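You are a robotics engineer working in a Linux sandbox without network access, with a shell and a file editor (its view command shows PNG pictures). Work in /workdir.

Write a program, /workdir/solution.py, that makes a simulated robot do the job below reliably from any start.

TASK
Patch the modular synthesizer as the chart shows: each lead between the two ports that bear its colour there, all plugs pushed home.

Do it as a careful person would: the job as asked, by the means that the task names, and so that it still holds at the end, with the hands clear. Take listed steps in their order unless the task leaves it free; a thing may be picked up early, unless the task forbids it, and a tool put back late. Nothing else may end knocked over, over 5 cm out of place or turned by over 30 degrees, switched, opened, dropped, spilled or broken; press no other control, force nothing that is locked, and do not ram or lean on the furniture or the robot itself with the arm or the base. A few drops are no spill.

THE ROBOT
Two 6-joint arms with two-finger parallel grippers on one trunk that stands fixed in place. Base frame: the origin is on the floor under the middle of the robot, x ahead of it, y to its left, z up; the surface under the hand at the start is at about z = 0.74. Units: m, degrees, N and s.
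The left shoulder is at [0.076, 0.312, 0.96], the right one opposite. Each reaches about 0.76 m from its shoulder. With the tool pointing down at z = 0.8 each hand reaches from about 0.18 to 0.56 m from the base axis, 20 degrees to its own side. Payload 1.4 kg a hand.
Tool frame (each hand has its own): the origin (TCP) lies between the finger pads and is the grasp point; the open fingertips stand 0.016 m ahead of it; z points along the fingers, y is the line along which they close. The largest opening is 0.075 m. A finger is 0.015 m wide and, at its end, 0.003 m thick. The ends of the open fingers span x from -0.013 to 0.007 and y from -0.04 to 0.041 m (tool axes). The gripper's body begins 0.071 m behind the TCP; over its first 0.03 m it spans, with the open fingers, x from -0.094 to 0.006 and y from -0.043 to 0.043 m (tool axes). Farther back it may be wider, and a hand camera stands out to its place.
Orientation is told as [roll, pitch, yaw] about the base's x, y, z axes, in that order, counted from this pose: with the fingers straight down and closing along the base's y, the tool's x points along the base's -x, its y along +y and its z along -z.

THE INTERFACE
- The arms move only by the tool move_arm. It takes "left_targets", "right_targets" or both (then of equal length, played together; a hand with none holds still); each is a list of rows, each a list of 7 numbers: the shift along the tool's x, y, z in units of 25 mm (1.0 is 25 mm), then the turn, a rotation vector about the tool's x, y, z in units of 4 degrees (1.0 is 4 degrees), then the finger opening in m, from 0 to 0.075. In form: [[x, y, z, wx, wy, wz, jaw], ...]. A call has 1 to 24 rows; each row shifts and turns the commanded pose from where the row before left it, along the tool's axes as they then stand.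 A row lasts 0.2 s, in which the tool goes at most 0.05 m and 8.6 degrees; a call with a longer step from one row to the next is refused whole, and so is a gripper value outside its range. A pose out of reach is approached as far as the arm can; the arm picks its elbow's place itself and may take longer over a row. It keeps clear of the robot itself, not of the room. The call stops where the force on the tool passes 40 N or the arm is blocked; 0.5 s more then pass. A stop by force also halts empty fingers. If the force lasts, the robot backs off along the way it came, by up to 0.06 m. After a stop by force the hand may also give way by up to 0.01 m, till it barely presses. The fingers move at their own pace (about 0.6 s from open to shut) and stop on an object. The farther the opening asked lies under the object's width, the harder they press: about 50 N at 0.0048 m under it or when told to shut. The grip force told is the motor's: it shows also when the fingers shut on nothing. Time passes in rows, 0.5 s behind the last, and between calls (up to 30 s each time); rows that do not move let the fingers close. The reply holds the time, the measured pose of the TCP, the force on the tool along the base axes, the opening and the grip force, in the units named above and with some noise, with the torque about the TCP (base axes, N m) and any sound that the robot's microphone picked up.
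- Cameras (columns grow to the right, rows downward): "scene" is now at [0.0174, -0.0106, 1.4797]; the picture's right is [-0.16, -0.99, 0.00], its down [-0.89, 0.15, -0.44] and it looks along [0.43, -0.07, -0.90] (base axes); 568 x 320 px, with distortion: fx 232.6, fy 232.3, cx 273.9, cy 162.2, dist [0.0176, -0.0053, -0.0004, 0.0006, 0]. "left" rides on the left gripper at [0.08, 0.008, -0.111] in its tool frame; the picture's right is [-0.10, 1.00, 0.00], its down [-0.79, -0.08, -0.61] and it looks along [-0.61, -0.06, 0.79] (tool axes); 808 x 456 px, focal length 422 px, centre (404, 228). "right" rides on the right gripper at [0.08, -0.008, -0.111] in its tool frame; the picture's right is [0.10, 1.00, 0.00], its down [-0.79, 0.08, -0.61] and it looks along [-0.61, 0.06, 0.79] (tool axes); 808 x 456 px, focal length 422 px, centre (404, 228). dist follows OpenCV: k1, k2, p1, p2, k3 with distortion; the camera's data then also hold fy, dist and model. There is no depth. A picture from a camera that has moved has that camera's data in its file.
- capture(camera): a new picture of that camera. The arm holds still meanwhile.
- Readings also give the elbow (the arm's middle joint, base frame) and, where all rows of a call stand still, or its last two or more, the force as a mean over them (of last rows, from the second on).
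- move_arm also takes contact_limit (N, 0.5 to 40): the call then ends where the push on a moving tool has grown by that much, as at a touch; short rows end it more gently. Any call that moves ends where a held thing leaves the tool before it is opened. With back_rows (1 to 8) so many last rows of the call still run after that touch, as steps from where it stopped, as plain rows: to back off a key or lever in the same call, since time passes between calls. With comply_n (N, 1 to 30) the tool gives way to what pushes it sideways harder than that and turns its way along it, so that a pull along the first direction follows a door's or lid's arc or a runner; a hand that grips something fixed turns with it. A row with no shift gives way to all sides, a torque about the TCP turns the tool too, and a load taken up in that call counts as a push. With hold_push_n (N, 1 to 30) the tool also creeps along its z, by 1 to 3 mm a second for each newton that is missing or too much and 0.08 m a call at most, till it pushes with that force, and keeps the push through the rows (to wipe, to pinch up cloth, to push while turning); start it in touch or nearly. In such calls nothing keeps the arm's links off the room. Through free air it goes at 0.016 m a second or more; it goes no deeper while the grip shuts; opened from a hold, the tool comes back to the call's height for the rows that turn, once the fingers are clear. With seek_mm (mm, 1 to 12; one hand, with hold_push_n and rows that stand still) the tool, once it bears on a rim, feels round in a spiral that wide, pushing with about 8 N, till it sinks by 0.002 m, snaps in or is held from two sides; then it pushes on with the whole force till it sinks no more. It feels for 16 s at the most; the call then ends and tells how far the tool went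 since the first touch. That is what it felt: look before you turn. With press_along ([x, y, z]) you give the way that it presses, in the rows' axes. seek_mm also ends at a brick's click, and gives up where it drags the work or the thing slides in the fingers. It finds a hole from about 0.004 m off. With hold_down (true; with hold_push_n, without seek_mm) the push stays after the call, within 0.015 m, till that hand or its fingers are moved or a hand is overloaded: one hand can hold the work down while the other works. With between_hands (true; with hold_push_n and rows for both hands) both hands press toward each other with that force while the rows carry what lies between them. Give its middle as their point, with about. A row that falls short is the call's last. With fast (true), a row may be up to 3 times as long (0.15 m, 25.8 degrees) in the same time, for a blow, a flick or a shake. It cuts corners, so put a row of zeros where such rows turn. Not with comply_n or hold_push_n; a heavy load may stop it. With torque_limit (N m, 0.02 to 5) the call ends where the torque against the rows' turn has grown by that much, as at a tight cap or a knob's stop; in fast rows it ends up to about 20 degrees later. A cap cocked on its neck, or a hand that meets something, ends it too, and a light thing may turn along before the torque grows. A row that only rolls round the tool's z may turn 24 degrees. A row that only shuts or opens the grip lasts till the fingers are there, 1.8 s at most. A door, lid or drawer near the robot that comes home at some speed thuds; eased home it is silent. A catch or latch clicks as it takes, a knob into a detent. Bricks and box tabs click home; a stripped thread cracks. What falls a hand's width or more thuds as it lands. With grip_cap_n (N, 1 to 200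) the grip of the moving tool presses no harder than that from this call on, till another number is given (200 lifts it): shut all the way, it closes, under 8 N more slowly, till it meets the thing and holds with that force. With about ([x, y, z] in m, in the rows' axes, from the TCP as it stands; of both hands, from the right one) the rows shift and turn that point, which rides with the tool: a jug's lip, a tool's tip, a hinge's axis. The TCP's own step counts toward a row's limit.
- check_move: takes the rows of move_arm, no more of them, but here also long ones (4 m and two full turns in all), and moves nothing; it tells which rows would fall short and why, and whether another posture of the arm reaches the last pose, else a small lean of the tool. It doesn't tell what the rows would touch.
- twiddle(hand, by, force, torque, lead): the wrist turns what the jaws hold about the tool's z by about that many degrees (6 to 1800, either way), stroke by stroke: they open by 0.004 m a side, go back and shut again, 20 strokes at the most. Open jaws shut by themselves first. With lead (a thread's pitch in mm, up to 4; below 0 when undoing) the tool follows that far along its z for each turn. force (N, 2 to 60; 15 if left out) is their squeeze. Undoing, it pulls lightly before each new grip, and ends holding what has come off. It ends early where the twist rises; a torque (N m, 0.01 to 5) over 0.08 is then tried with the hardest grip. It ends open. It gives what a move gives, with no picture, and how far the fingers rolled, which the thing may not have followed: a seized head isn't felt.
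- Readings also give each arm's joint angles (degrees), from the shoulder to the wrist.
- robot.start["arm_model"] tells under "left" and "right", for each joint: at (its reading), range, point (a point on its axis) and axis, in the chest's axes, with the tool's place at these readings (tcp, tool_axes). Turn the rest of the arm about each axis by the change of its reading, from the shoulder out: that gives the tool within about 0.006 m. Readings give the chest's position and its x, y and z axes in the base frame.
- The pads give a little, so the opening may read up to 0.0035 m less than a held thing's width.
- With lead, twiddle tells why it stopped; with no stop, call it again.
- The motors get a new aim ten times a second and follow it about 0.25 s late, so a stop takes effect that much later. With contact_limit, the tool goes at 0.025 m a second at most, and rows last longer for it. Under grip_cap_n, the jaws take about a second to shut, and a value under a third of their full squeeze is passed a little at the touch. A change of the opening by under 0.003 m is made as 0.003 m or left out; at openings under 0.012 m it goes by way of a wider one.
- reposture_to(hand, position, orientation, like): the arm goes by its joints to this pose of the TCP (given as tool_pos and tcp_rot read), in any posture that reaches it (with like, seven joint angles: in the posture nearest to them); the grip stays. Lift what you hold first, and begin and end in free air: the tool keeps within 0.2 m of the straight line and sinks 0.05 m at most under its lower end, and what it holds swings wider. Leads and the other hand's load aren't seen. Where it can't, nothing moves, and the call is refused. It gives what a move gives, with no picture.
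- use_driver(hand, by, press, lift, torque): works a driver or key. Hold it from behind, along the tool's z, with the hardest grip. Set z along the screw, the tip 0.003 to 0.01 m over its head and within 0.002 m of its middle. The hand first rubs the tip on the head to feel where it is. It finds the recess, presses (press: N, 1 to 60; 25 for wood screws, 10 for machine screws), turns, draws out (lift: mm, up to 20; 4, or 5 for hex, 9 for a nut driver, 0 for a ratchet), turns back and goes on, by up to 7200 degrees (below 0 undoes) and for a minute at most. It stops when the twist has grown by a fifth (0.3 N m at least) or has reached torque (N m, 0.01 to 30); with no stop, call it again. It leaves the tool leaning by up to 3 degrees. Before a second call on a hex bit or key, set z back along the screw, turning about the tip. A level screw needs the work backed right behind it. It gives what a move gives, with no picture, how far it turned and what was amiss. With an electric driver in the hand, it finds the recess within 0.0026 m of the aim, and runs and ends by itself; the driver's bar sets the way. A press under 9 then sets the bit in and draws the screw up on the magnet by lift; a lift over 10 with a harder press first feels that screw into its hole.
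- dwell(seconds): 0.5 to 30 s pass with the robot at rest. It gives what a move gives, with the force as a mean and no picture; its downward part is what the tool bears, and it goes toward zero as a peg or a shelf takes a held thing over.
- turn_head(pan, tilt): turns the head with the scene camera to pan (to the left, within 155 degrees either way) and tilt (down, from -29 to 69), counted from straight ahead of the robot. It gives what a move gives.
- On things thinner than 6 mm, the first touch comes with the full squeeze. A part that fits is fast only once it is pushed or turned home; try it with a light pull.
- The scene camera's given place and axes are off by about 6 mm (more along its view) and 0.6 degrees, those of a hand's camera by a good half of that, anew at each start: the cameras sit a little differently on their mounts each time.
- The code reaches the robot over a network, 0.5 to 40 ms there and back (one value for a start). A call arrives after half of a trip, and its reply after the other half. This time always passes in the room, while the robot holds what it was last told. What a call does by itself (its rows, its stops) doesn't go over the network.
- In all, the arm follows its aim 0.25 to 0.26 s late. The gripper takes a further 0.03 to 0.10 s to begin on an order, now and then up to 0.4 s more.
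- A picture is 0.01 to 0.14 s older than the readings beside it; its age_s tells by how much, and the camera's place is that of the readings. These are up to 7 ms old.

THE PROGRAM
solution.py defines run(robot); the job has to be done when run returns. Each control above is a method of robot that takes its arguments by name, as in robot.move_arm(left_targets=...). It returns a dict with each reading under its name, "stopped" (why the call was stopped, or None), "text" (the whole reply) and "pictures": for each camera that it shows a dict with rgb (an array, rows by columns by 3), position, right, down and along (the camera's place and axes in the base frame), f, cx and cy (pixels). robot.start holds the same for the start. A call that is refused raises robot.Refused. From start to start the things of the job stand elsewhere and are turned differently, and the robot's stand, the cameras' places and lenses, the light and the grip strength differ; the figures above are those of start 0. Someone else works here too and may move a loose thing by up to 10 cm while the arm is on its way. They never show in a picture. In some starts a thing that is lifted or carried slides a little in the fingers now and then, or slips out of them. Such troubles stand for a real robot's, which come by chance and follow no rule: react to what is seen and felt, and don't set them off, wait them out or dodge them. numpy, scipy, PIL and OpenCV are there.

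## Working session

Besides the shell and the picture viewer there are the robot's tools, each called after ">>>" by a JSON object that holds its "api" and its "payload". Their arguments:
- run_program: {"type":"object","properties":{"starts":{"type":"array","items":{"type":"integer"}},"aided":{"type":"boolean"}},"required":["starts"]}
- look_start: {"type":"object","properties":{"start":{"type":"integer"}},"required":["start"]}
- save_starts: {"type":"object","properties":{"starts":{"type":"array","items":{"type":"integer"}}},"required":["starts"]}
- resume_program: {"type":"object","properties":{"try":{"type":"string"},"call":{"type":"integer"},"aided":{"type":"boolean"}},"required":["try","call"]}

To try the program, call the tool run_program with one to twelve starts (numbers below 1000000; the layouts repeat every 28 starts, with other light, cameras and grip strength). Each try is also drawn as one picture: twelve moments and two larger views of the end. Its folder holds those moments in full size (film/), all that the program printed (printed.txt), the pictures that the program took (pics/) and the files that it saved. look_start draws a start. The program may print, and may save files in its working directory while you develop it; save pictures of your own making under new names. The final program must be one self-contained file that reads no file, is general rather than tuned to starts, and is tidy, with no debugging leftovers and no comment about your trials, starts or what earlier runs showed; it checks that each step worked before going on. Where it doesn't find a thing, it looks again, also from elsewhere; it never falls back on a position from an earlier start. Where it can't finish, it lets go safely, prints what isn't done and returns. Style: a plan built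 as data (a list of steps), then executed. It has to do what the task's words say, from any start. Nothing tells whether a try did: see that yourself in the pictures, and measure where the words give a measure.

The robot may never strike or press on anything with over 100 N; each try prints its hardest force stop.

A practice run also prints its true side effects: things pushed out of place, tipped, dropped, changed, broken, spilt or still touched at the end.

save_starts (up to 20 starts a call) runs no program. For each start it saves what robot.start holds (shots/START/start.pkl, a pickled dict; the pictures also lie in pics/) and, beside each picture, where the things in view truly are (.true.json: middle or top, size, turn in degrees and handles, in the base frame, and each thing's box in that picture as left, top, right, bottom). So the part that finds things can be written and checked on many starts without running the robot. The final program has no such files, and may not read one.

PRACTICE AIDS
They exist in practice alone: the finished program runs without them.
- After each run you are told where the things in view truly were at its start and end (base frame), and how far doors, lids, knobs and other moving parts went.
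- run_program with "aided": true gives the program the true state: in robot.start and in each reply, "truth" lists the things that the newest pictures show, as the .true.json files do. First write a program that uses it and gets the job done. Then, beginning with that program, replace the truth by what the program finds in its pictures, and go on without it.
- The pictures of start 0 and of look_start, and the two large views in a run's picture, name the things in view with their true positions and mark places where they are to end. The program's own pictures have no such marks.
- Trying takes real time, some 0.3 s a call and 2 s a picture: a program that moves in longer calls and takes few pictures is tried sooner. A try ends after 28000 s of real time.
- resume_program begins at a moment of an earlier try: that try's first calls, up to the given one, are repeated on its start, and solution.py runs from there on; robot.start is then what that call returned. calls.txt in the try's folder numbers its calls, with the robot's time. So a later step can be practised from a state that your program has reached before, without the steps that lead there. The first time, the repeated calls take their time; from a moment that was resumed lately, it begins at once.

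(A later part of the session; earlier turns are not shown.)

```bash
cd /workdir && cat src/g_job.py
```

```text
# ---------------------------------------------------------------- the job

PICK_SLANT, SEAT_SLANT = 57.0, 21.0
SEATABLE, TURNABLE = (2.0, 33.0), (2.0, 74.0)       # slants from which a plug is pushed home, or turned at the wall
ROUNDS_PER_LEAD = 14
# Tilts (degrees; toward the camera, sideways) through which a plug is rocked under the push till it snaps in.
ROCKING = ((0, 0), (4, 0), (-4, 0), (0, 3), (0, -3), (8, 0), (-8, 0), (0, 0))


class Job:
    def __init__(self, robot):
        self.rig = Rig(robot)
        self.hands = self.rig.hands
        self.leads = {}         # colour: its two ports, from the chart
        self.seated = {}        # port: colour
        self.nearest = {}       # colour: the hand that last saw that lead lying loose

    @property
    def panel(self):
        return self.rig.calibration.panel()

    @property
    def holders(self):
        return [hand for hand in self.hands if hand.held is not None]

    def rest_pose(self, hand):
        return frame(tool_axes(0, -10, 0), (0.27, 0.40 * hand.side, 1.0))

    def rest(self, *hands):
        self.rig.travel({hand: self.rest_pose(hand) for hand in hands or self.hands})

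    # ------------------------------------------------------------ getting to know the scene

    def calibrate(self):
        """Finds the panel, and learns from it how each hand and its camera truly stand."""
        rig = self.rig
        for hand in self.hands:
            hand.jaw = OPEN
        rig.move({hand: [frame(tool_axes(0, 0, 0), (0.25, 0.45 * hand.side, 1.02))] for hand in self.hands})
        scene = rig.picture('scene')
        rig.calibration.place_panel(find_panel_roughly(scene)[1])
        rig.chart = stood_on_table(find_chart(scene)[1], scene.pose[:3, 3])
        for hand in self.hands[::-1]:
            views = []
            for y, distance, bearing, dip in ((0, .28, 0, 56), (-.05, .22, -35, 55), (.06, .2, -80, 62),
                                              (0, .24, -10, 42), (.05, .22, 20, 60)):
                hand.go(hand.aimed_at(apply(self.panel, (0.03, y * hand.side, 0)), distance, bearing * hand.side, dip))
                views.append(hand.look())
                rig.sight_panel(hand, views[-1], find_panel_roughly(views[0])[1] if len(views) == 1 else None)
            hand.cast = colour_cast(views[0], self.panel)
            LOG('cast', hand.cast)
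            tips = find_finger_tips(views, hand.link.camera, hand.width) or []
            rig.calibration.tips[hand.name] = [(corner, (uv - views[0].c) / views[0].f) for corner, uv in tips]
            rig.calibration.fit()
            self.rest(hand)
        rig.calibrated = True

    def read_chart(self):
        rig = self.rig
        for hand, distance in zip(self.hands[::-1] * 2, (0.40, 0.44, 0.46, 0.38)):
            hand.jaw = 0.0
            aim = apply(rig.chart, (0.045, 0, 0))
            rig.travel(rig.choose({hand: hand.aimed_at(aim, distance, -12 * hand.side, dip)} for dip in (24, 18, 12)))
            view = hand.look()
            score, chart = find_chart(view)
            KEEP(rig, view, 'chart')
            leads = read_dots(view, chart) if score > 0.5 else None
            LOG('chart', round(score, 2), leads)
            self.rest(hand)
            if leads:
                self.leads, rig.chart = leads, stood_on_table(chart, view.pose[:3, 3])
                return
        raise Trouble('the chart cannot be read')

    # ------------------------------------------------------------ fetching a lead

    def level(self, point):
        """The height of a plug's axis if it lies at this place."""
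        over_case = box_distance(CASE[:, :2], apply(inverse(self.panel), point)[:2]) < 0
        return PANEL_Z + RADIUS if over_case else TABLE_Z + 0.012

    def loose_plugs(self, view, colour):
        plugs = []
        for score, plug in spot_plugs(view, colour, self.level):
            plug, support = fit_plug([view], colour, plug, lying_at(plug[0][2], 0.003))
            LOG('   plug', colour, round(score, 2), support, np.round(middle(plug), 4), np.round(plug[1], 2))
            if score > 0.6 and support[0] > 28:
                plugs.append(plug)
        KEEP(self.rig, view, 'loose_' + colour, *plugs)
        return plugs

    def vantages(self, colour):
        """Where to look for a lead: at the trays first, then over the whole table."""
        hands = sorted(self.hands, key=lambda hand: hand is not self.nearest.get(colour))
        spots = [(hand, 0.34, 0.315, 90, 88) for hand in hands]
        spots += [(hand, x, y, 0, 78) for y in (0.12, 0.36) for hand in hands for x in (0.40, 0.31, 0.49, 0.23)]
        for hand, x, y, bearing, dip in spots:
            aim = np.array([x, self.panel[1, 3] + y * hand.side, TABLE_Z + 0.02])
            yield hand, [hand.aimed_at(aim, 0.33, bearing * hand.side, dip - less) for less in (0, 12, 24)]

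    def grasps(self, plugs):
        """Ways {hand: pose} to pick up one of these plugs, the handiest first, each with its plug and hold."""
        for slant in (PICK_SLANT, 72, -PICK_SLANT, 90, -90):
            for plug in sorted(plugs, key=lambda p: abs(p[0][0] - 0.35)):
                for hand in sorted(self.hands, key=lambda h: -h.side * plug[0][1]):
                    yield {hand: picking(plug, hold_at(slant))}, plug, hold_at(slant)

    def search(self, colour):
        """Looks for a loose plug that a hand can pick up: (hand, plug, hold)."""
        for hand, poses in self.vantages(colour):
            try:
                hand.jaw = 0.0
                self.rig.travel(self.rig.choose({hand: pose, hand.other: self.rest_pose(hand.other)} for pose in poses))
                view = hand.look()
                for other in set(self.leads) - set(self.seated.values()) - set(self.nearest):
                    if any(score > 0.7 for score, _ in spot_plugs(view, other, self.level)):
                        self.nearest[other] = hand
                ways = list(self.grasps(self.loose_plugs(view, colour)))
                best = self.rig.choose(({h: lifted(pose, 0.012) for h, pose in way[0].items()} for way in ways), alone=True, index=True)
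            except Trouble as trouble:
                LOG('   search:', trouble)
                continue
            return (*ways[best][0], *ways[best][1:])
        raise Trouble(f'the {colour} lead is not to be found')

    def pick_up(self, colour):
        rig = self.rig
        hand, plug, hold = self.search(colour)
        self.nearest[colour], hand.jaw = hand, 0.028
        for height in (0.07, 0.018, 0.018):
            rig.travel({hand: lifted(picking(plug, hold), height), hand.other: self.rest_pose(hand.other)})
            plugs = self.loose_plugs(hand.look(), colour)
            if not plugs:
                raise Trouble(f'the {colour} plug is no longer there')
            before, plug = plug, min(plugs, key=lambda p: np.linalg.norm(middle(p) - middle(plug)))
            if height < 0.05 and np.linalg.norm((middle(plug) - middle(before))[:2]) < 0.008:
                break
        grasp = picking(plug, hold)
        hand.go(lifted(grasp, 0.010))
        hand.settle(lifted(grasp, 0.010), 0.001, 2)
        hand.shift(-UP * 0.024, 0.002, contact_limit=6)
        self.close_on(hand, hold)
        hand.go(lifted(grasp, 0.03), lifted(grasp, 0.18))

    def close_on(self, hand, hold):
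        hand.grip(0.0, grip_cap_n=200)
        if not 0.0075 < hand.width < 0.0125:
            hand.grip(0.028)
            raise Trouble('the fingers did not close on the plug')
        hand.held = hold

    # ------------------------------------------------------------ getting a plug into each hand

    def hang_pose(self, holder):
        roll = np.radians(-90 if slant_of(holder.held) > -20 else 90) * holder.side
        return frame(tool_axes(0, -60, -30 * holder.side) @ turn(UP * roll), (0.35, 0.15 * holder.side, 1.22))

    def passing(self, holder):
        """Poses in which the hands pass each other between hanging a lead and holding it side by side."""
        side = holder.side
        return {holder: frame(tool_axes(-45 * side, -15, 30 * side), (0.39, 0.30 * side, 1.11)),
                holder.other: frame(tool_axes(0, -50, 50 * side), (0.34, 0.14 * side, 0.95))}

    def take_free_end(self, colour, holder):
        """Lets the lead hang from one hand and takes its other plug with the other."""
        rig, taker, side = self.rig, holder.other, holder.side
        high = self.hang_pose(holder)
        if gap(holder.pose, high)[0] > 0.02:
            self.rest(taker)
            here = holder.pose[:3, 3]
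            holder.go(frame(high[:3, :3], (*(here[:2] * 0.8 + high[:2, 3] * 0.2), max(here[2], 1.13))), high, step=0.025)
        around = holder.pose[:3, 3] - high[:3, :3] @ holder.held[1] * 0.055 - UP * 0.305
        views, taker.jaw = [], 0.04
        for bearing in (85, 40):
            rig.travel(rig.choose({taker: taker.aimed_at(around + UP * 0.015, 0.23, bearing * side, dip)}
                                  for dip in (18, 14, 10)))
            rig.call('dwell', seconds=1.0)
            views.append(taker.look())
        score, plug = find_hanging(views, colour, around)
        plug, support = fit_plug(views, colour, plug, hanging_near(plug, 0.01))
        LOG('   hanging', round(score, 2), support, np.round(plug[0] - around, 3), np.round(plug[1], 2), TRUE(rig, colour, plug))
        for view in views: KEEP(rig, view, 'hang_' + colour, plug)
        plug, score = DEV_FIX(rig, colour, plug, around), 1
        if score < 0.5:
            raise Trouble('the hanging plug is not to be seen')
        hold, heading = hold_at(PICK_SLANT, 0.0165, DEEP_PAD), compass(60 * side)
        for short in (0.035, 0.003, 0.0):
            taker.go(frame(p=-short * heading) @ gripping(plug, hold, heading), step=0.015)
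            view = taker.look()
            plug, support = refit_hanging(view, colour, plug)
            LOG('   hanging', support, np.round((plug[0] - around) * 1000, 1), np.round(plug[1], 2), np.round((middle(carried(inverse(taker.pose), plug)) - middle(hold)) * 1000, 1), TRUE(rig, colour, plug))
            KEEP(rig, view, 'hang_' + colour, plug)
            plug = DEV_FIX(rig, colour, plug, around)
            if gap(gripping(plug, hold, heading), taker.pose)[0] < 0.006:
                break
        taker.settle(frame(p=plug[0] - carried(taker.pose, hold)[0]) @ taker.pose, 0.001, 3)
        self.close_on(taker, hold)
        CHECKPOINT(self, 'taken')
        passing, facing = self.passing(holder), self.facing(0.19)
        rig.move({hand: [passing[hand], facing[hand]] for hand in self.hands})

    def hand_back(self, hand):
        """Lets go of a badly held plug so that it hangs from the other hand."""
        holder, side = hand.other, hand.other.side
        high = self.hang_pose(holder)
        low = frame(tool_axes(0, -55, 60 * side), high[:3, 3] + (0, 0.045 * side, -0.26))
        passing, facing = self.passing(holder), self.facing(0.19)
        self.rig.move({h: [facing[h], passing[h], last] for h, last in ((holder, high), (hand, low))})
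        hand.held = None
        hand.grip(0.04)
        hand.go(frame(p=-0.08 * compass(60 * side)) @ low)

    # ------------------------------------------------------------ turning plugs in the fingers

    def facing(self, height=0.12):
        """Poses over the panel from which each hand sees the ports and the other's plug."""
        centre = apply(self.panel, (-0.005, 0, height)) * (1, 0.6, 1)
        return {hand: frame(tool_axes(0, -12, -28 * hand.side), centre + (0, 0.093 * hand.side, 0)) for hand in self.hands}

    def measure(self, colour, spread, tag):
        """Looks with both hands' cameras and learns how the plugs are held, which may have changed by spread
        (m, degrees). Gives the panel's pose as each hand has to take it."""
        views = {hand: hand.look() for hand in self.hands}
        panels = self.rig.sight_with_both(views)
        tools = {hand: view.pose @ inverse(hand.link.camera_in_tool()) for hand, view in views.items()}
        hidden = behind_fingers([(tools[hand], hand.width) for hand in self.hands])
        for hand in self.holders:
            hand.held, support = fit_hold(list(views.values()), colour, tools[hand], hand.held, spread, hidden)
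            LOG('   hold', hand.name, np.round(hand.held[0] * 1000, 1), round(slant_of(hand.held), 1), np.round(np.array(grip_of(hand.held)) * 1000, 1), support, TRUTH(self.rig, colour, hand))
            for view in views.values(): KEEP(self.rig, view, f'{tag}_{colour}_{hand.name}', carried(tools[hand], hand.held))
        return panels

    def wall_pose(self, hand, slant, depth, panel):
        """The tool pose that has the pin's tip so deep in the case's back wall, with the plug turned to this slant."""
        axes = panel[:3, :3] @ tool_axes(0, -17, -8 * hand.side)
        spot = (CASE[1, 0] + PIN_RADIUS - depth, 0.09 * hand.side - 0.5 * self.panel[1, 3], -0.012)
        return frame(axes, apply(panel, spot) - axes @ tip_of(swivelled(hand.held, slant)))

    def swivel(self, turning, panels):
        """Presses the pins against the case's back wall, lightly held, till the plugs lie nearly along the fingers."""
        rig = self.rig

        def pose(hand, done, depth, height=0.0):
            if hand not in turning:
                done, depth = 0, -0.012
            slant = slant_of(hand.held) * (1 - done) + SEAT_SLANT * done
            return lifted(self.wall_pose(hand, slant, depth, panels[hand]), height)

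        rig.move({h: [pose(h, 0, -0.012, 0.11), pose(h, 0, -0.008, 0.02), pose(h, 0, -0.008)] for h in self.hands})
        CHECKPOINT(self, 'wall')
        rig.squeeze(turning, 3)
        rig.move({hand: [pose(hand, done, depth) for done, depth in ((0, 0.002), (0.25, 0.007), (1, 0.008))]
                  for hand in turning}, step=0.003, contact_limit=25)
        outward = self.panel[:3, 0]
        for _ in range(3):
            short = {hand: (hand.pose - pose(hand, 1, 0))[:3, 3] @ outward for hand in turning}
            LOG('   short', np.round(np.array(list(short.values())) * 1000, 1))
            if max(short.values()) < 0.0015:
                break
            rig.play({hand: [frame(p=-outward * np.clip(by, 0, 0.005)) @ hand.commanded] for hand, by in short.items()})
        rig.squeeze(turning, 200)
        for hand in turning:
            hand.held = swivelled(hand.held, SEAT_SLANT)
        facing = self.facing()
        rig.move({h: [pose(h, 0, -0.01), pose(h, 0, -0.01, 0.12), facing[h]] for h in self.hands})

    def ready_both(self, colour):
        """Gets both held plugs fit for the ports. Tells whether they are; if not, a badly held one now hangs free."""
        self.rig.move({hand: [lifted(hand.pose, max(0.0, pose[2, 3] - hand.pose[2, 3])), pose]
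                       for hand, pose in self.facing().items()})
        for attempt in range(3):
            panels = self.measure(colour, (0.003, 9), 'before' if attempt == 0 else 'after')
            for hand in self.hands:
                if not firmly_held(hand.held, TURNABLE):
                    self.hand_back(hand)
                    return False
            turning = [hand for hand in self.hands if not firmly_held(hand.held, SEATABLE)]
            if not turning:
                return True
            self.swivel(turning, panels)
        raise Trouble('a plug does not turn in the fingers')

    # ------------------------------------------------------------ plugging in

    def stations(self, hand, hold, port):
        """Poses for a hand over a port, and for the other hand to watch it from the side."""
        side, spot = hand.side, apply(self.panel, PORTS[port])
        for heading in (35, 50, 20, 65):
            over = gripping((spot + UP * 0.024, -UP), hold, compass(-heading * side))
            for apart, ahead, bearing in ((0.15, 0, 45), (0.17, 0, 45), (0.15, 0.03, 60), (0.17, -0.03, 40)):
                yield {hand: over, hand.other: frame(tool_axes(0, -18, bearing * side), spot + (ahead, -apart * side, 0.09))}

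    def seat(self, colour, hand, port):
        rig = self.rig
        station = rig.choose(self.stations(hand, hand.held, port))
        heading = -station[hand][:3, 0]
        rig.move({h: [lifted(pose, 0.08 if h is hand else 0.03), pose] for h, pose in station.items()})
        CHECKPOINT(self, 'over')
        for attempt in range(4):
            spot = apply(self.measure(colour, (0.002, 4), 'seat')[hand], PORTS[port])
            if not firmly_held(hand.held, (-5, 40), 0.0025):
                raise Trouble('the plug has slid in the fingers')
            error = tip_of(carried(hand.pose, hand.held)) - spot
            LOG('   tip - port', np.round(error * 1000, 1), np.round(carried(hand.pose, hand.held)[1], 2))
            goal = gripping((spot + UP * (PIN + 0.005), -UP), hand.held, heading)
            if gap(goal, hand.pose)[1] > 1.5:
                hand.go(goal)
            hand.settle(goal, 0.001, 3)
            if np.linalg.norm(error[:2]) > 0.008 and attempt == 0:
                continue
            if self.push_home(hand, spot):
                self.seated[port] = colour
                return self.let_go(hand)
            hand.shift(UP * 0.025, 0.004)
            hand.go(lifted(goal, 0.004))
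        raise Trouble('the plug does not go home')

    def push_home(self, hand, spot):
        """Lowers the pin into the port and pushes, rocking the plug if it binds. Tells whether it snapped in."""
        def height():
            return carried(hand.pose, hand.held)[0][2] - spot[2]

        def push(rows, **options):
            down = [float(v) for v in -UP @ hand.pose[:3, :3]]
            reply = hand.send(rows, hold_push_n=20, press_along=down, **options)
            hand.resync()
            self.rig.check_holds()
            LOG('   nose', round(height() * 1000, 1), 'snap' in reply['text'])
            return 'snap' in reply['text']

        hand.shift(-UP * (height() + 0.002), 0.002, contact_limit=8)
        LOG('   nose', round(height() * 1000, 1), np.round((tip_of(carried(hand.pose, hand.held)) - spot) * 1000, 1))
        if height() > PIN - 0.0025:
            if push([[0.0] * 7] * 4, seek_mm=4):
                return True
            if height() > PIN - 0.006:
                return False
        for before, tilt in zip(ROCKING[:1] + ROCKING, ROCKING):
            pitch, lean = np.subtract(tilt, before) / 4 / 6
            rows = [[0.0] * 7] * 2 + [[0, 0, 0, float(lean), float(pitch), 0, 0]] * 6
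            if push(rows, about=[float(v) for v in hand.held[0]]):
                return True
        return False

    def let_go(self, hand):
        hand.shift(UP * 0.003)
        hand.held = None
        hand.grip(0.02)
        hand.go(hand.pose @ frame(p=(0.004, 0, -0.03)), lifted(hand.pose @ frame(p=(0.03, 0, -0.06)), 0.02))

    def unplug(self, hand, port):
        """Draws a lead's one seated plug out again."""
        rig, hold = self.rig, hold_at(SEAT_SLANT, 0.016)
        station = rig.choose(self.stations(hand, hold, port))
        heading, hand.jaw = -station[hand][:3, 0], 0.022
        station[hand] = lifted(station[hand] @ frame(p=(0.03, 0, -0.03)), 0.01)
        rig.move({h: [lifted(pose, 0.04), pose] for h, pose in station.items()})
        spot = apply(rig.sight_with_both({h: h.look() for h in self.hands})[hand], PORTS[port])
        grasp = gripping((spot, -UP), hold, heading)
        hand.go(grasp @ frame(p=(0.015, 0, -0.015)), grasp, step=0.01)
        hand.settle(grasp, 0.001, 2)
        del self.seated[port]
        self.close_on(hand, hold)
        hand.shift(UP * 0.03, 0.003)
        hand.go(lifted(grasp, 0.09))

    # ------------------------------------------------------------ one lead, whatever happens to it

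    def patch(self, colour):
        for _ in range(ROUNDS_PER_LEAD):
            done = [port for port in self.leads[colour] if port in self.seated]
            if len(done) == 2:
                return
            try:
                if done:
                    self.unplug(self.holders[0].other if self.holders else self.hands[done[0] != self.leads[colour][0]], done[0])
                elif not self.holders:
                    self.pick_up(colour)
                    CHECKPOINT(self, 'picked')
                elif len(self.holders) == 1:
                    self.take_free_end(colour, self.holders[0])
                elif self.ready_both(colour):
                    CHECKPOINT(self, 'turned')
                    for hand, port in zip(self.hands, self.leads[colour]):
                        self.seat(colour, hand, port)
                        CHECKPOINT(self, 'seated')
            except Trouble as trouble:
                LOG('TROUBLE', colour, trouble)
                DEV_TROUBLE(self)
                self.back_off()
        raise Trouble('it did not work in many tries')

    def back_off(self):
        """After trouble: grips firmly what is held, frees the empty fingers and rises clear."""
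        rig = self.rig
        try:
            for hand in self.hands:
                hand.resync()
                hand.grip(0.0 if hand.held is not None else max(hand.jaw, 0.022), grip_cap_n=200)
            rig.move({hand: [lifted(hand.pose, np.clip(0.92 - hand.pose[2, 3], 0, 0.12))] for hand in self.hands}, step=0.02)
        except Trouble as trouble:
            LOG('   back off:', trouble)
```

```bash
cd /workdir && cat dev.py x1.py mk.sh lib.py lg.sh show.py
```

```text
import pickle, time, os
_log = None
def LOG(*a):
    global _log
    if _log is None: _log = open('log.txt', 'w')
    print(*a, file=_log, flush=True)
class Counted:
    def __init__(self, robot, n=0): self._r = robot; self.n = n; self.start = robot.start; self.Refused = robot.Refused; self.truth = None; self.synth = None
    def __getattr__(self, k):
        f = getattr(self._r, k)
        def g(**kw):
            r = f(**kw); self.n += 1
            if k == 'capture':
                self.truth = (self.truth or [])[-40:] + list(r.get('truth') or [])
                self.synth = ([getattr(self, 'synth')] + [t for t in self.truth if 'synth' in t['name']])[-1]
                LOG(f'#{self.n} capture', kw['camera'])
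            elif 'time' in r:
                hs = [h for h in HANDS if h + '_targets' in kw]
                extra = [l[:150] for l in r['text'].split('\n') if not l.startswith(('left_', 'right_', 'left joints', 'right joints', 'chest', 'head', 'time', 'stopped'))]
                LOG(f'#{self.n} {k} t={r["time"]}', {a: b for a, b in kw.items() if 'targets' not in a and a != 'press_along'} or '',
                    *[f"{h[0].upper()} {len(kw[h + '_targets'])} {r[h + '_tool_pos']} F{r[h + '_ft_force']} w{r[h + '_gripper_width']}/{r[h + '_gripper_force']}" for h in hs], (r['stopped'] or '')[:110], extra or '')
            return r
        return g
def KEEP(rig, view, tag, *plugs):
    """saves a view with its pose and plugs for later study"""
    name = f'v{rig.robot.n:04d}_{tag}'
    while os.path.exists(name + '.pkl'): name += '+'
    ok, png = cv2.imencode('.jpg', view.rgb[..., ::-1], [1, 97])
    pickle.dump(dict(jpg=png, pose=view.pose, f=view.f, c=view.c, dist=view.dist, cast=view.cast, plugs=plugs,
                     truth=[(t['name'], np.array(t['centre']) - gauge(rig), t.get('tilt')) for t in (rig.robot.truth or [])[-30:] if 'plug' in t['name']],
                     tools=[(h.pose, h.width) for h in rig.hands], cams=[h.link.camera_in_tool() for h in rig.hands],
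                     panel=rig.calibration.panel() if rig.calibration.rough else None), open(name + '.pkl', 'wb'))
def CHECKPOINT(job, name):
    rig = job.rig; robot = rig.robot; rig.robot = None; sheet = rig.panel.sheet; rig.panel.sheet = None; reply = rig.reply
    rig.reply = {k: v for k, v in reply.items() if k != 'pictures'}
    import io
    class P(pickle.Pickler):
        def reducer_override(self, o):
            if isinstance(o, type) and globals().get(o.__name__) is o: return str, ('CLS' + o.__name__,)
            return NotImplemented
    def flat(o): return {k: v for k, v in o.__dict__.items()}
    st = dict(n=robot.n, start={k: v for k, v in robot.start.items()}, reply=rig.reply, chart=rig.chart,
              hands=[({k: v for k, v in flat(h).items() if k not in ('rig', 'link')}, flat(h.link)) for h in rig.hands],
              cal={k: v for k, v in flat(rig.calibration).items() if k != 'linkages'}, panel={k: v for k, v in flat(rig.panel).items() if k != 'sheet'},
              calibrated=rig.calibrated, job={k: ({c: h.name for c, h in v.items()} if k == 'nearest' else v) for k, v in flat(job).items() if k not in ('rig', 'hands', 'troubles')})
    st['start'] = dict(st['start'], pictures={k: dict(p, rgb=p['rgb'][:8, :8]) for k, p in st['start']['pictures'].items()})
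    pickle.dump(st, open(f'ck_{robot.n}_{name}.pkl', 'wb')); LOG('CHECKPOINT', name, robot.n)
    rig.robot, rig.panel.sheet, rig.reply = robot, sheet, reply
def restore(robot, path):
    st = pickle.load(open(path, 'rb'))
    r = Counted(robot, st['n']); r.start = st['start']; job = Job(r); rig = job.rig; rig.reply = st['reply']; rig.chart = st['chart']
    for h, (d, l) in zip(rig.hands, st['hands']): h.__dict__.update(d); h.link.__dict__.update(l)
    rig.calibration.__dict__.update(st['cal']); rig.panel.__dict__.update(st['panel']); job.__dict__.update(st['job'])
    rig.calibrated = st.get('calibrated', True); job.nearest = {c: rig.hands[HANDS.index(n)] for c, n in job.nearest.items()}
    return job
def draw_plug(view, plug, im=None, col=(255, 0, 255), S=1):
    im = view.rgb.copy() if im is None else im
    for uv in outlines(view, (plug[0][None], plug[1][None]))[0][0]:
        if np.all(np.abs(uv) < 5000): cv2.circle(im, tuple(np.round((uv + .5) * S - .5).astype(int).tolist()), 1, col, -1)
    return im
def gauge(rig):
    t = getattr(rig.robot, 'synth', None)
    return np.zeros(3) if t is None else (np.array(t['centre']) - apply(rig.calibration.panel(), (0.0395, 0, 0))) * (1, 1, 0)
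def true_plug(rig, colour, c, within):
    ts = [t for t in rig.robot.truth or [] if t['name'].startswith(colour + ' plug') and np.linalg.norm(np.array(t['centre']) - gauge(rig) - c) < within]
    return (np.array(ts[-1]['centre']) - gauge(rig), ts[-1].get('tilt')) if ts else None
def TRUTH(rig, colour, hand):
    plug = carried(hand.pose, hand.held)
    return f"tilt {np.degrees(np.arccos(-plug[1][2])):.1f} " + TRUE(rig, colour, plug)
def TRUE(rig, colour, plug):
    t = true_plug(rig, colour, middle(plug), 0.04)
    return '' if not t else f"true d {np.round((t[0] - middle(plug)) * 1000, 1)} tilt {t[1]}"
def DEV_FIX(rig, colour, plug, around):
    t = true_plug(rig, colour, around, 0.12)
    if t and np.linalg.norm(t[0] - middle(plug)) > 0.008:
        LOG('   DEV_FIX used'); return t[0] - UP * 0.011, -UP
    return plug
def DEV_TROUBLE(job):
    job.troubles = getattr(job, 'troubles', 0) + 1
    CHECKPOINT(job, 'trouble')
    if job.troubles >= MAX_TROUBLES: raise SystemExit
MAX_TROUBLES = 5

def run(robot):
    job = Job(Counted(robot))
    job.calibrate(); job.read_chart(); CHECKPOINT(job, 'ready')
    for colour in ['white', 'yellow', 'orange', 'green', 'blue', 'purple', 'red']:
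        LOG('=======', colour)
        job.patch(colour)
        job.rest(); job.rig.picture('scene'); CHECKPOINT(job, 'after_' + colour)
#!/bin/bash
cat src/*.py dev.py "$@" > solution.py
import glob, pickle
src = ''.join(open(f).read() for f in sorted(glob.glob('/workdir/src/*.py'))) + open('/workdir/dev.py').read()
exec(src)
LOG = print
def KEEP(*a): pass
np.set_printoptions(precision=3, suppress=True, linewidth=170)
class Fake:
    Refused = Exception; start = None
def make_view(rgb, pose, f, c, dist):
    d = dict(rgb=rgb, right=pose[:3, 0], down=pose[:3, 1], along=pose[:3, 2], position=pose[:3, 3], f=f[0], fy=f[1], cx=c[0] + .5, cy=c[1] + .5)
    if dist is not None: d['dist'] = dist
    return View(d)
def load_view(path):
    d = pickle.load(open(path, 'rb'))
    if isinstance(d, tuple): return make_view(*d[:5])
    v = make_view(cv2.imdecode(d['jpg'], 1)[..., ::-1], d['pose'], d['f'], d['c'], d['dist']); v.cast = d['cast']; v.meta = d
    return v
def old_job(s):
    st = pickle.load(open(f'/workdir/runs/024_start{s}/ck_survey.pkl', 'rb')); r = Fake(); r.start = st['start']; job = Job(r); rig = job.rig; rig.reply = st['reply']
    for h in rig.hands: h.link.__dict__.update(st['hands'][h.name][2]); h.commanded = h.told
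    rig.calibration.__dict__.update(st['cal']); rig.panel.__dict__.update(st['panel'])
    v = load_view(f'/workdir/runs/024_start{s}/scene.pkl'); rig.chart = stood_on_table(find_chart(v)[1], v.pose[:3, 3])
    return job
#!/bin/bash
# lg.sh RUN [FROM-pattern] : the essentials of a log
sed -n "/${2:-^=======}/,\$p" runs/$1/log.txt | grep -v '^#.*capture\|   settle\|   arrived\|   dot\|CHECKPOINT\|   travel\|   panel [a-z]* [0-9]\|^#.*dwell' | grep -v '^#.*[0-9] *$\|^#.*contact_limit.*stopped in row.*force on the tool changed' | sed 's/move_arm //; s/{.hold_push_n[^}]*}/PUSH/' | cut -c1-${3:-190}
import sys
from lib import *
# show.py RUN GLOB COLS W H SCALE : crops around the first plug
run,pat,cols,W,H,S=sys.argv[1],sys.argv[2],int(sys.argv[3]),int(sys.argv[4]),int(sys.argv[5]),float(sys.argv[6])
fs=sorted(sum([glob.glob(f'runs/{run}/v{p}*.pkl') for p in pat.split(',')],[]))
ims=[]
for f in fs:
    v=load_view(f); pl=v.meta['plugs']
    im=cv2.resize(v.rgb,None,fx=S,fy=S,interpolation=cv2.INTER_CUBIC if S>1 else cv2.INTER_AREA)
    if len(sys.argv)<8:
        for p in pl: draw_plug(v,p,im,S=S)
    c=v.project(middle(pl[0])) if pl else v.size/2
    w,h=int(min(W,808)*S),int(min(H,456)*S)
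    x=int(np.clip(c[0]*S-w/2,0,im.shape[1]-w)); y=int(np.clip(c[1]*S-h/2,0,im.shape[0]-h))
    im=im[y:y+h,x:x+w,::-1].copy(); cv2.putText(im,f.split('/')[-1][1:-4]+' '+f.split('/')[1][-3:],(4,14),0,.5,(255,255,255),1)
    ims.append(np.pad(im,((0,2),(0,2),(0,0))))
while len(ims)%cols: ims.append(0*ims[0])
cv2.imwrite('view/a.png',np.vstack([np.hstack(ims[i:i+cols]) for i in range(0,len(ims),cols)]))
```

View /workdir/start0/pics/000_scene.png

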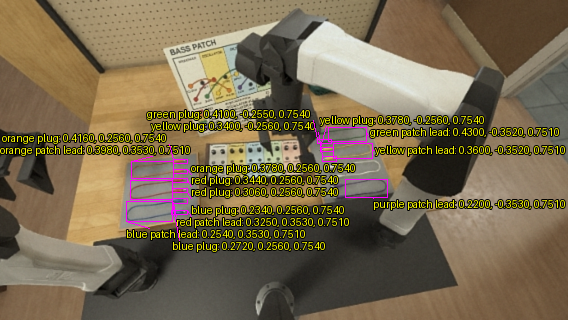

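```bash
cd /workdir && ./lg.sh 034_start0 | grep -v 'stops so far' | head -120; cat t4.py
```

```text
======= white
   plug white 0.57 [13] [0.5557 0.2046 0.7519] [-0.95 -0.31  0.  ]
   search: no pose in reach is clear
   plug white 0.79 [40] [ 0.3048 -0.2517  0.7522] [-0.02  1.   -0.01]
   plug white 0.79 [40] [ 0.2662 -0.2519  0.752 ] [-0.03  1.   -0.  ]
   plug white 0.5 [24] [ 0.3055 -0.264   0.7514] [ 0.14 -0.99  0.  ]
   plug white 0.48 [10] [ 0.5819 -0.1778  0.7521] [-0.09  1.   -0.  ]
   plug white 0.46 [20] [ 0.5876 -0.2051  0.7522] [ 0.21 -0.98 -0.  ]
   plug white 0.9 [40] [ 0.3056 -0.2535  0.7535] [-0.02  1.   -0.01]
   plug white 0.83 [35] [ 0.267  -0.2542  0.7527] [-0.02  1.   -0.01]
   plug white 0.88 [27] [ 0.2667 -0.2552  0.751 ] [-0.01  1.    0.  ]
   plug white 0.81 [30] [ 0.306 -0.255  0.752] [-0.01  1.   -0.01]
   plug white 0.76 [15] [ 0.2676 -0.2676  0.7509] [ 0.17 -0.98  0.  ]
   hanging 0.42 [40, 13] [ 0.014 -0.009 -0.009] [-0.01  0.07 -1.  ] 
   hanging [17] [ 14.5  -8.2 -10.5] [ 0.01  0.05 -1.  ] [-15.4   0.   30.5] 
   hanging [1] [  5.2 -13.  -17.7] [ 0.21  0.15 -0.97] [  8.1 -13.5   8.1] 
   hanging [4] [ -3.8 -18.8 -21.6] [ 0.21  0.16 -0.96] [  3.5 -12.3   4.2] 
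TROUBLE white the fingers did not close on the plug
   hanging 0.28 [10, 17] [ 0.031 -0.013 -0.016] [ 0.21 -0.09 -0.97] 
   hanging [9] [ 35.4 -10.5  -9.9] [ 0.28 -0.04 -0.96] [-18.7   5.2  30.2] 
   hanging [1] [ 27.3 -14.6  -4.5] [ 0.31 -0.02 -0.95] [-6.9 -7.4 -0.3] 
   hanging [6] [ 24.8 -15.3 -14.1] [ 0.11 -0.12 -0.99] [ 9.6 -1.1  2.5] 
   hold left [10.1 -0.7 19.7] 57.1 [16.  -1.2] [0, 1] tilt 44.8 
   hold right [ 6.5  0.3 19.4] 52.5 [12.8 -0.6] [1, 6] tilt 40.4 
   short [ 5.9 -1.3]
   short [ 0.6 -1.5]
   hold left [ 0.9 -0.5 26.3] 20.4 [15.1  0.4] [0, 2] tilt 8.4 
   hold right [-0.7  0.  25.8] 24.1 [13.9  2.7] [9, 1] tilt 12.4 
   hold left [ 1.2 -0.3 25.2] 21.3 [14.2 -0.1] [0, 0] tilt 0.7 
   hold right [-0.1  0.2 25.4] 24.8 [13.8  2.1] [5, 3] tilt 7.0 
   tip - port [-2.3  0.3 11.1] [-0.01  0.01 -1.  ]
   nose 11.0 [-0.3  1.6 -3. ]
   nose 8.4 False
   nose 7.8 False
   nose 8.4 False
   nose 8.3 False
   nose 8.2 False
   nose 7.7 False
#100 t=134.6 PUSH L 8 [0.3094, -0.0562, 0.8274] F[-0.4, 0.5, 19.1] w0.0097/50.2  ["left hand out of reach, approached as far as the arm can: row 1 (row 1: the arm would meet the robot's body
   nose 7.6 False
#101 t=135.8 PUSH L 8 [0.3097, -0.0562, 0.8272] F[-2.0, 2.2, 19.9] w0.0097/50.6  ["left hand out of reach, approached as far as the arm can: row 3 (row 3: the arm would meet the robot's body
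   nose 7.4 False
   hold left [ 2.1 -0.3 23.9] 23.0 [13.3 -1. ] [0, 0] tilt 2.5 
   hold right [ 0.3 -0.  23.1] 25.7 [11.9  0.9] [0, 0] tilt 7.9 
   tip - port [-2.4  2.4 -2.4] [-0.04  0.02 -1.  ]
   nose 4.5 [ 3.1 -0.7 -9.5]
   nose -1.6 False
   nose -1.9 False
#113 t=152.1 PUSH L 8 [0.3073, -0.055, 0.8158] F[-3.6, 4.3, 23.6] w0.0099/49.9  ['heard: snap']
   nose -5.5 True
#115 t=153.5  L 1 [0.3084, -0.055, 0.8167] F[0.8, -1.4, 3.9] w0.0198/0.1 stopped in row 1 (left hand): the force on the tool passed its limit at 40 N (the readings are from after the  ['stop
   hold right [-0.5  0.3 25.2] 24.8 [13.4  2.3] [17, 0] tilt 0.7 
   tip - port [-1.5  2.6 10.9] [ 0.01  0.   -1.  ]
   nose 5.5 [ 0.6 -1.3 -8.5]
   nose -1.3 True
======= yellow
   plug yellow 0.92 [40] [ 0.374  -0.2533  0.7514] [-0.03  1.    0.  ]
   plug yellow 0.92 [42] [ 0.3355 -0.2541  0.7513] [-0.03  1.    0.  ]
   plug yellow 0.72 [13] [ 0.3357 -0.2657  0.7516] [ 0.01 -1.    0.  ]
   plug yellow 0.93 [40] [ 0.3369 -0.2546  0.7521] [-0.03  1.   -0.  ]
   plug yellow 0.53 [17] [ 0.3746 -0.2416  0.7517] [-0.16  0.99  0.  ]
   plug yellow 0.94 [40] [ 0.3368 -0.2549  0.7538] [-0.02  1.   -0.01]
   plug yellow 0.78 [22] [ 0.3755 -0.2488  0.7516] [-0.04  1.   -0.  ]
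   plug yellow 0.69 [12] [ 0.3371 -0.2675  0.7529] [ 0.01 -1.   -0.  ]
   hanging 0.82 [29, 36] [ 0.025 -0.014 -0.009] [ 0.08 -0.01 -1.  ] true d [ 4.1 -5.7 -2.8] tilt 3
   hanging [27] [ 29.1 -18.6 -10.7] [ 0.06  0.01 -1.  ] [-22.6  -2.   36.8] true d [-0.6 -1.1 -1.3] tilt 3
   hanging [32] [ 30.1 -20.8 -11.2] [ 0.01  0.1  -0.99] [-5.6 -2.5  5.4] true d [-1.2  0.2 -0.7] tilt 3
   hanging [33] [ 35.9 -29.9 -10.2] [-0.03  0.13 -0.99] [-9.8 -1.5  7.1] true d [ 0.6 -1.4 -0.6] tilt 5
TROUBLE yellow the fingers did not close on the plug
   hanging 0.84 [16, 39] [ 0.026 -0.018 -0.009] [ 0.08 -0.04 -1.  ] true d [ 2.7 -5.3 -3.6] tilt 3
   hanging [27] [ 30.2 -24.6 -11.5] [ 0.05  0.03 -1.  ] [-16.3  -0.1  39.6] true d [-1.7  1.7 -1.2] tilt 3
   hanging [35] [ 31.  -28.7 -12.6] [-0.01  0.12 -0.99] [-1.6 -0.6  7.7] true d [1.8 1.8 0. ] tilt 3
   hanging [24] [ 37.  -34.3  -6.6] [-0.04  0.1  -0.99] [-7.1  3.1  2.6] true d [ 5.5 -7.7 -2. ] tilt 5
   DEV_FIX used
TROUBLE yellow the fingers did not close on the plug
#178 t=223.7  L 4 [0.374, -0.2213, 0.9731] F[2.4, -3.7, 0.6] w0.04/0.1  ['left hand out of reach, approached as far as the arm can: row 2 (row 2: the arm would meet the other arm; short by 0
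TROUBLE yellow a move was stopped or fell short
#182 t=227.0  L 4 [0.374, -0.2211, 0.9731] F[2.4, -3.3, 0.1] w0.04/0.0  ['left hand out of reach, approached as far as the arm can: row 1 (row 1: the arm would meet the other arm; short by 0
TROUBLE yellow a move was stopped or fell short
from lib import *
ck=[f for f in sorted(glob.glob('runs/034_start0/ck_*over.pkl'))]; print(ck)
job=restore(Fake(),[c for c in ck if '_8' in c or '_9' in c][0]); rig=job.rig; hand=rig.hands[0]
print(hand.pose, np.degrees(hand.q), job.panel[:3,3])
def rep(pose):
    q=hand.angles(pose); c=balls(*hand.link.chain(q))
    for nm,b in (('post',HEAD_POST),('plate',BASE_PLATE)):
        d=box_distance(b,c)-BALL_RADII; print('  ',nm,d.argmin(),round(d.min()*1000),c[d.argmin()],end='')
    print('  clear',round(1000*rig.clearance({hand:q},True)),np.degrees(q))
p=lifted(hand.pose,-0.018)
for pitch,lean in ROCKING: print(pitch,lean,end=''); rep(p@frame(turn(np.radians([lean,pitch,0]))))
```

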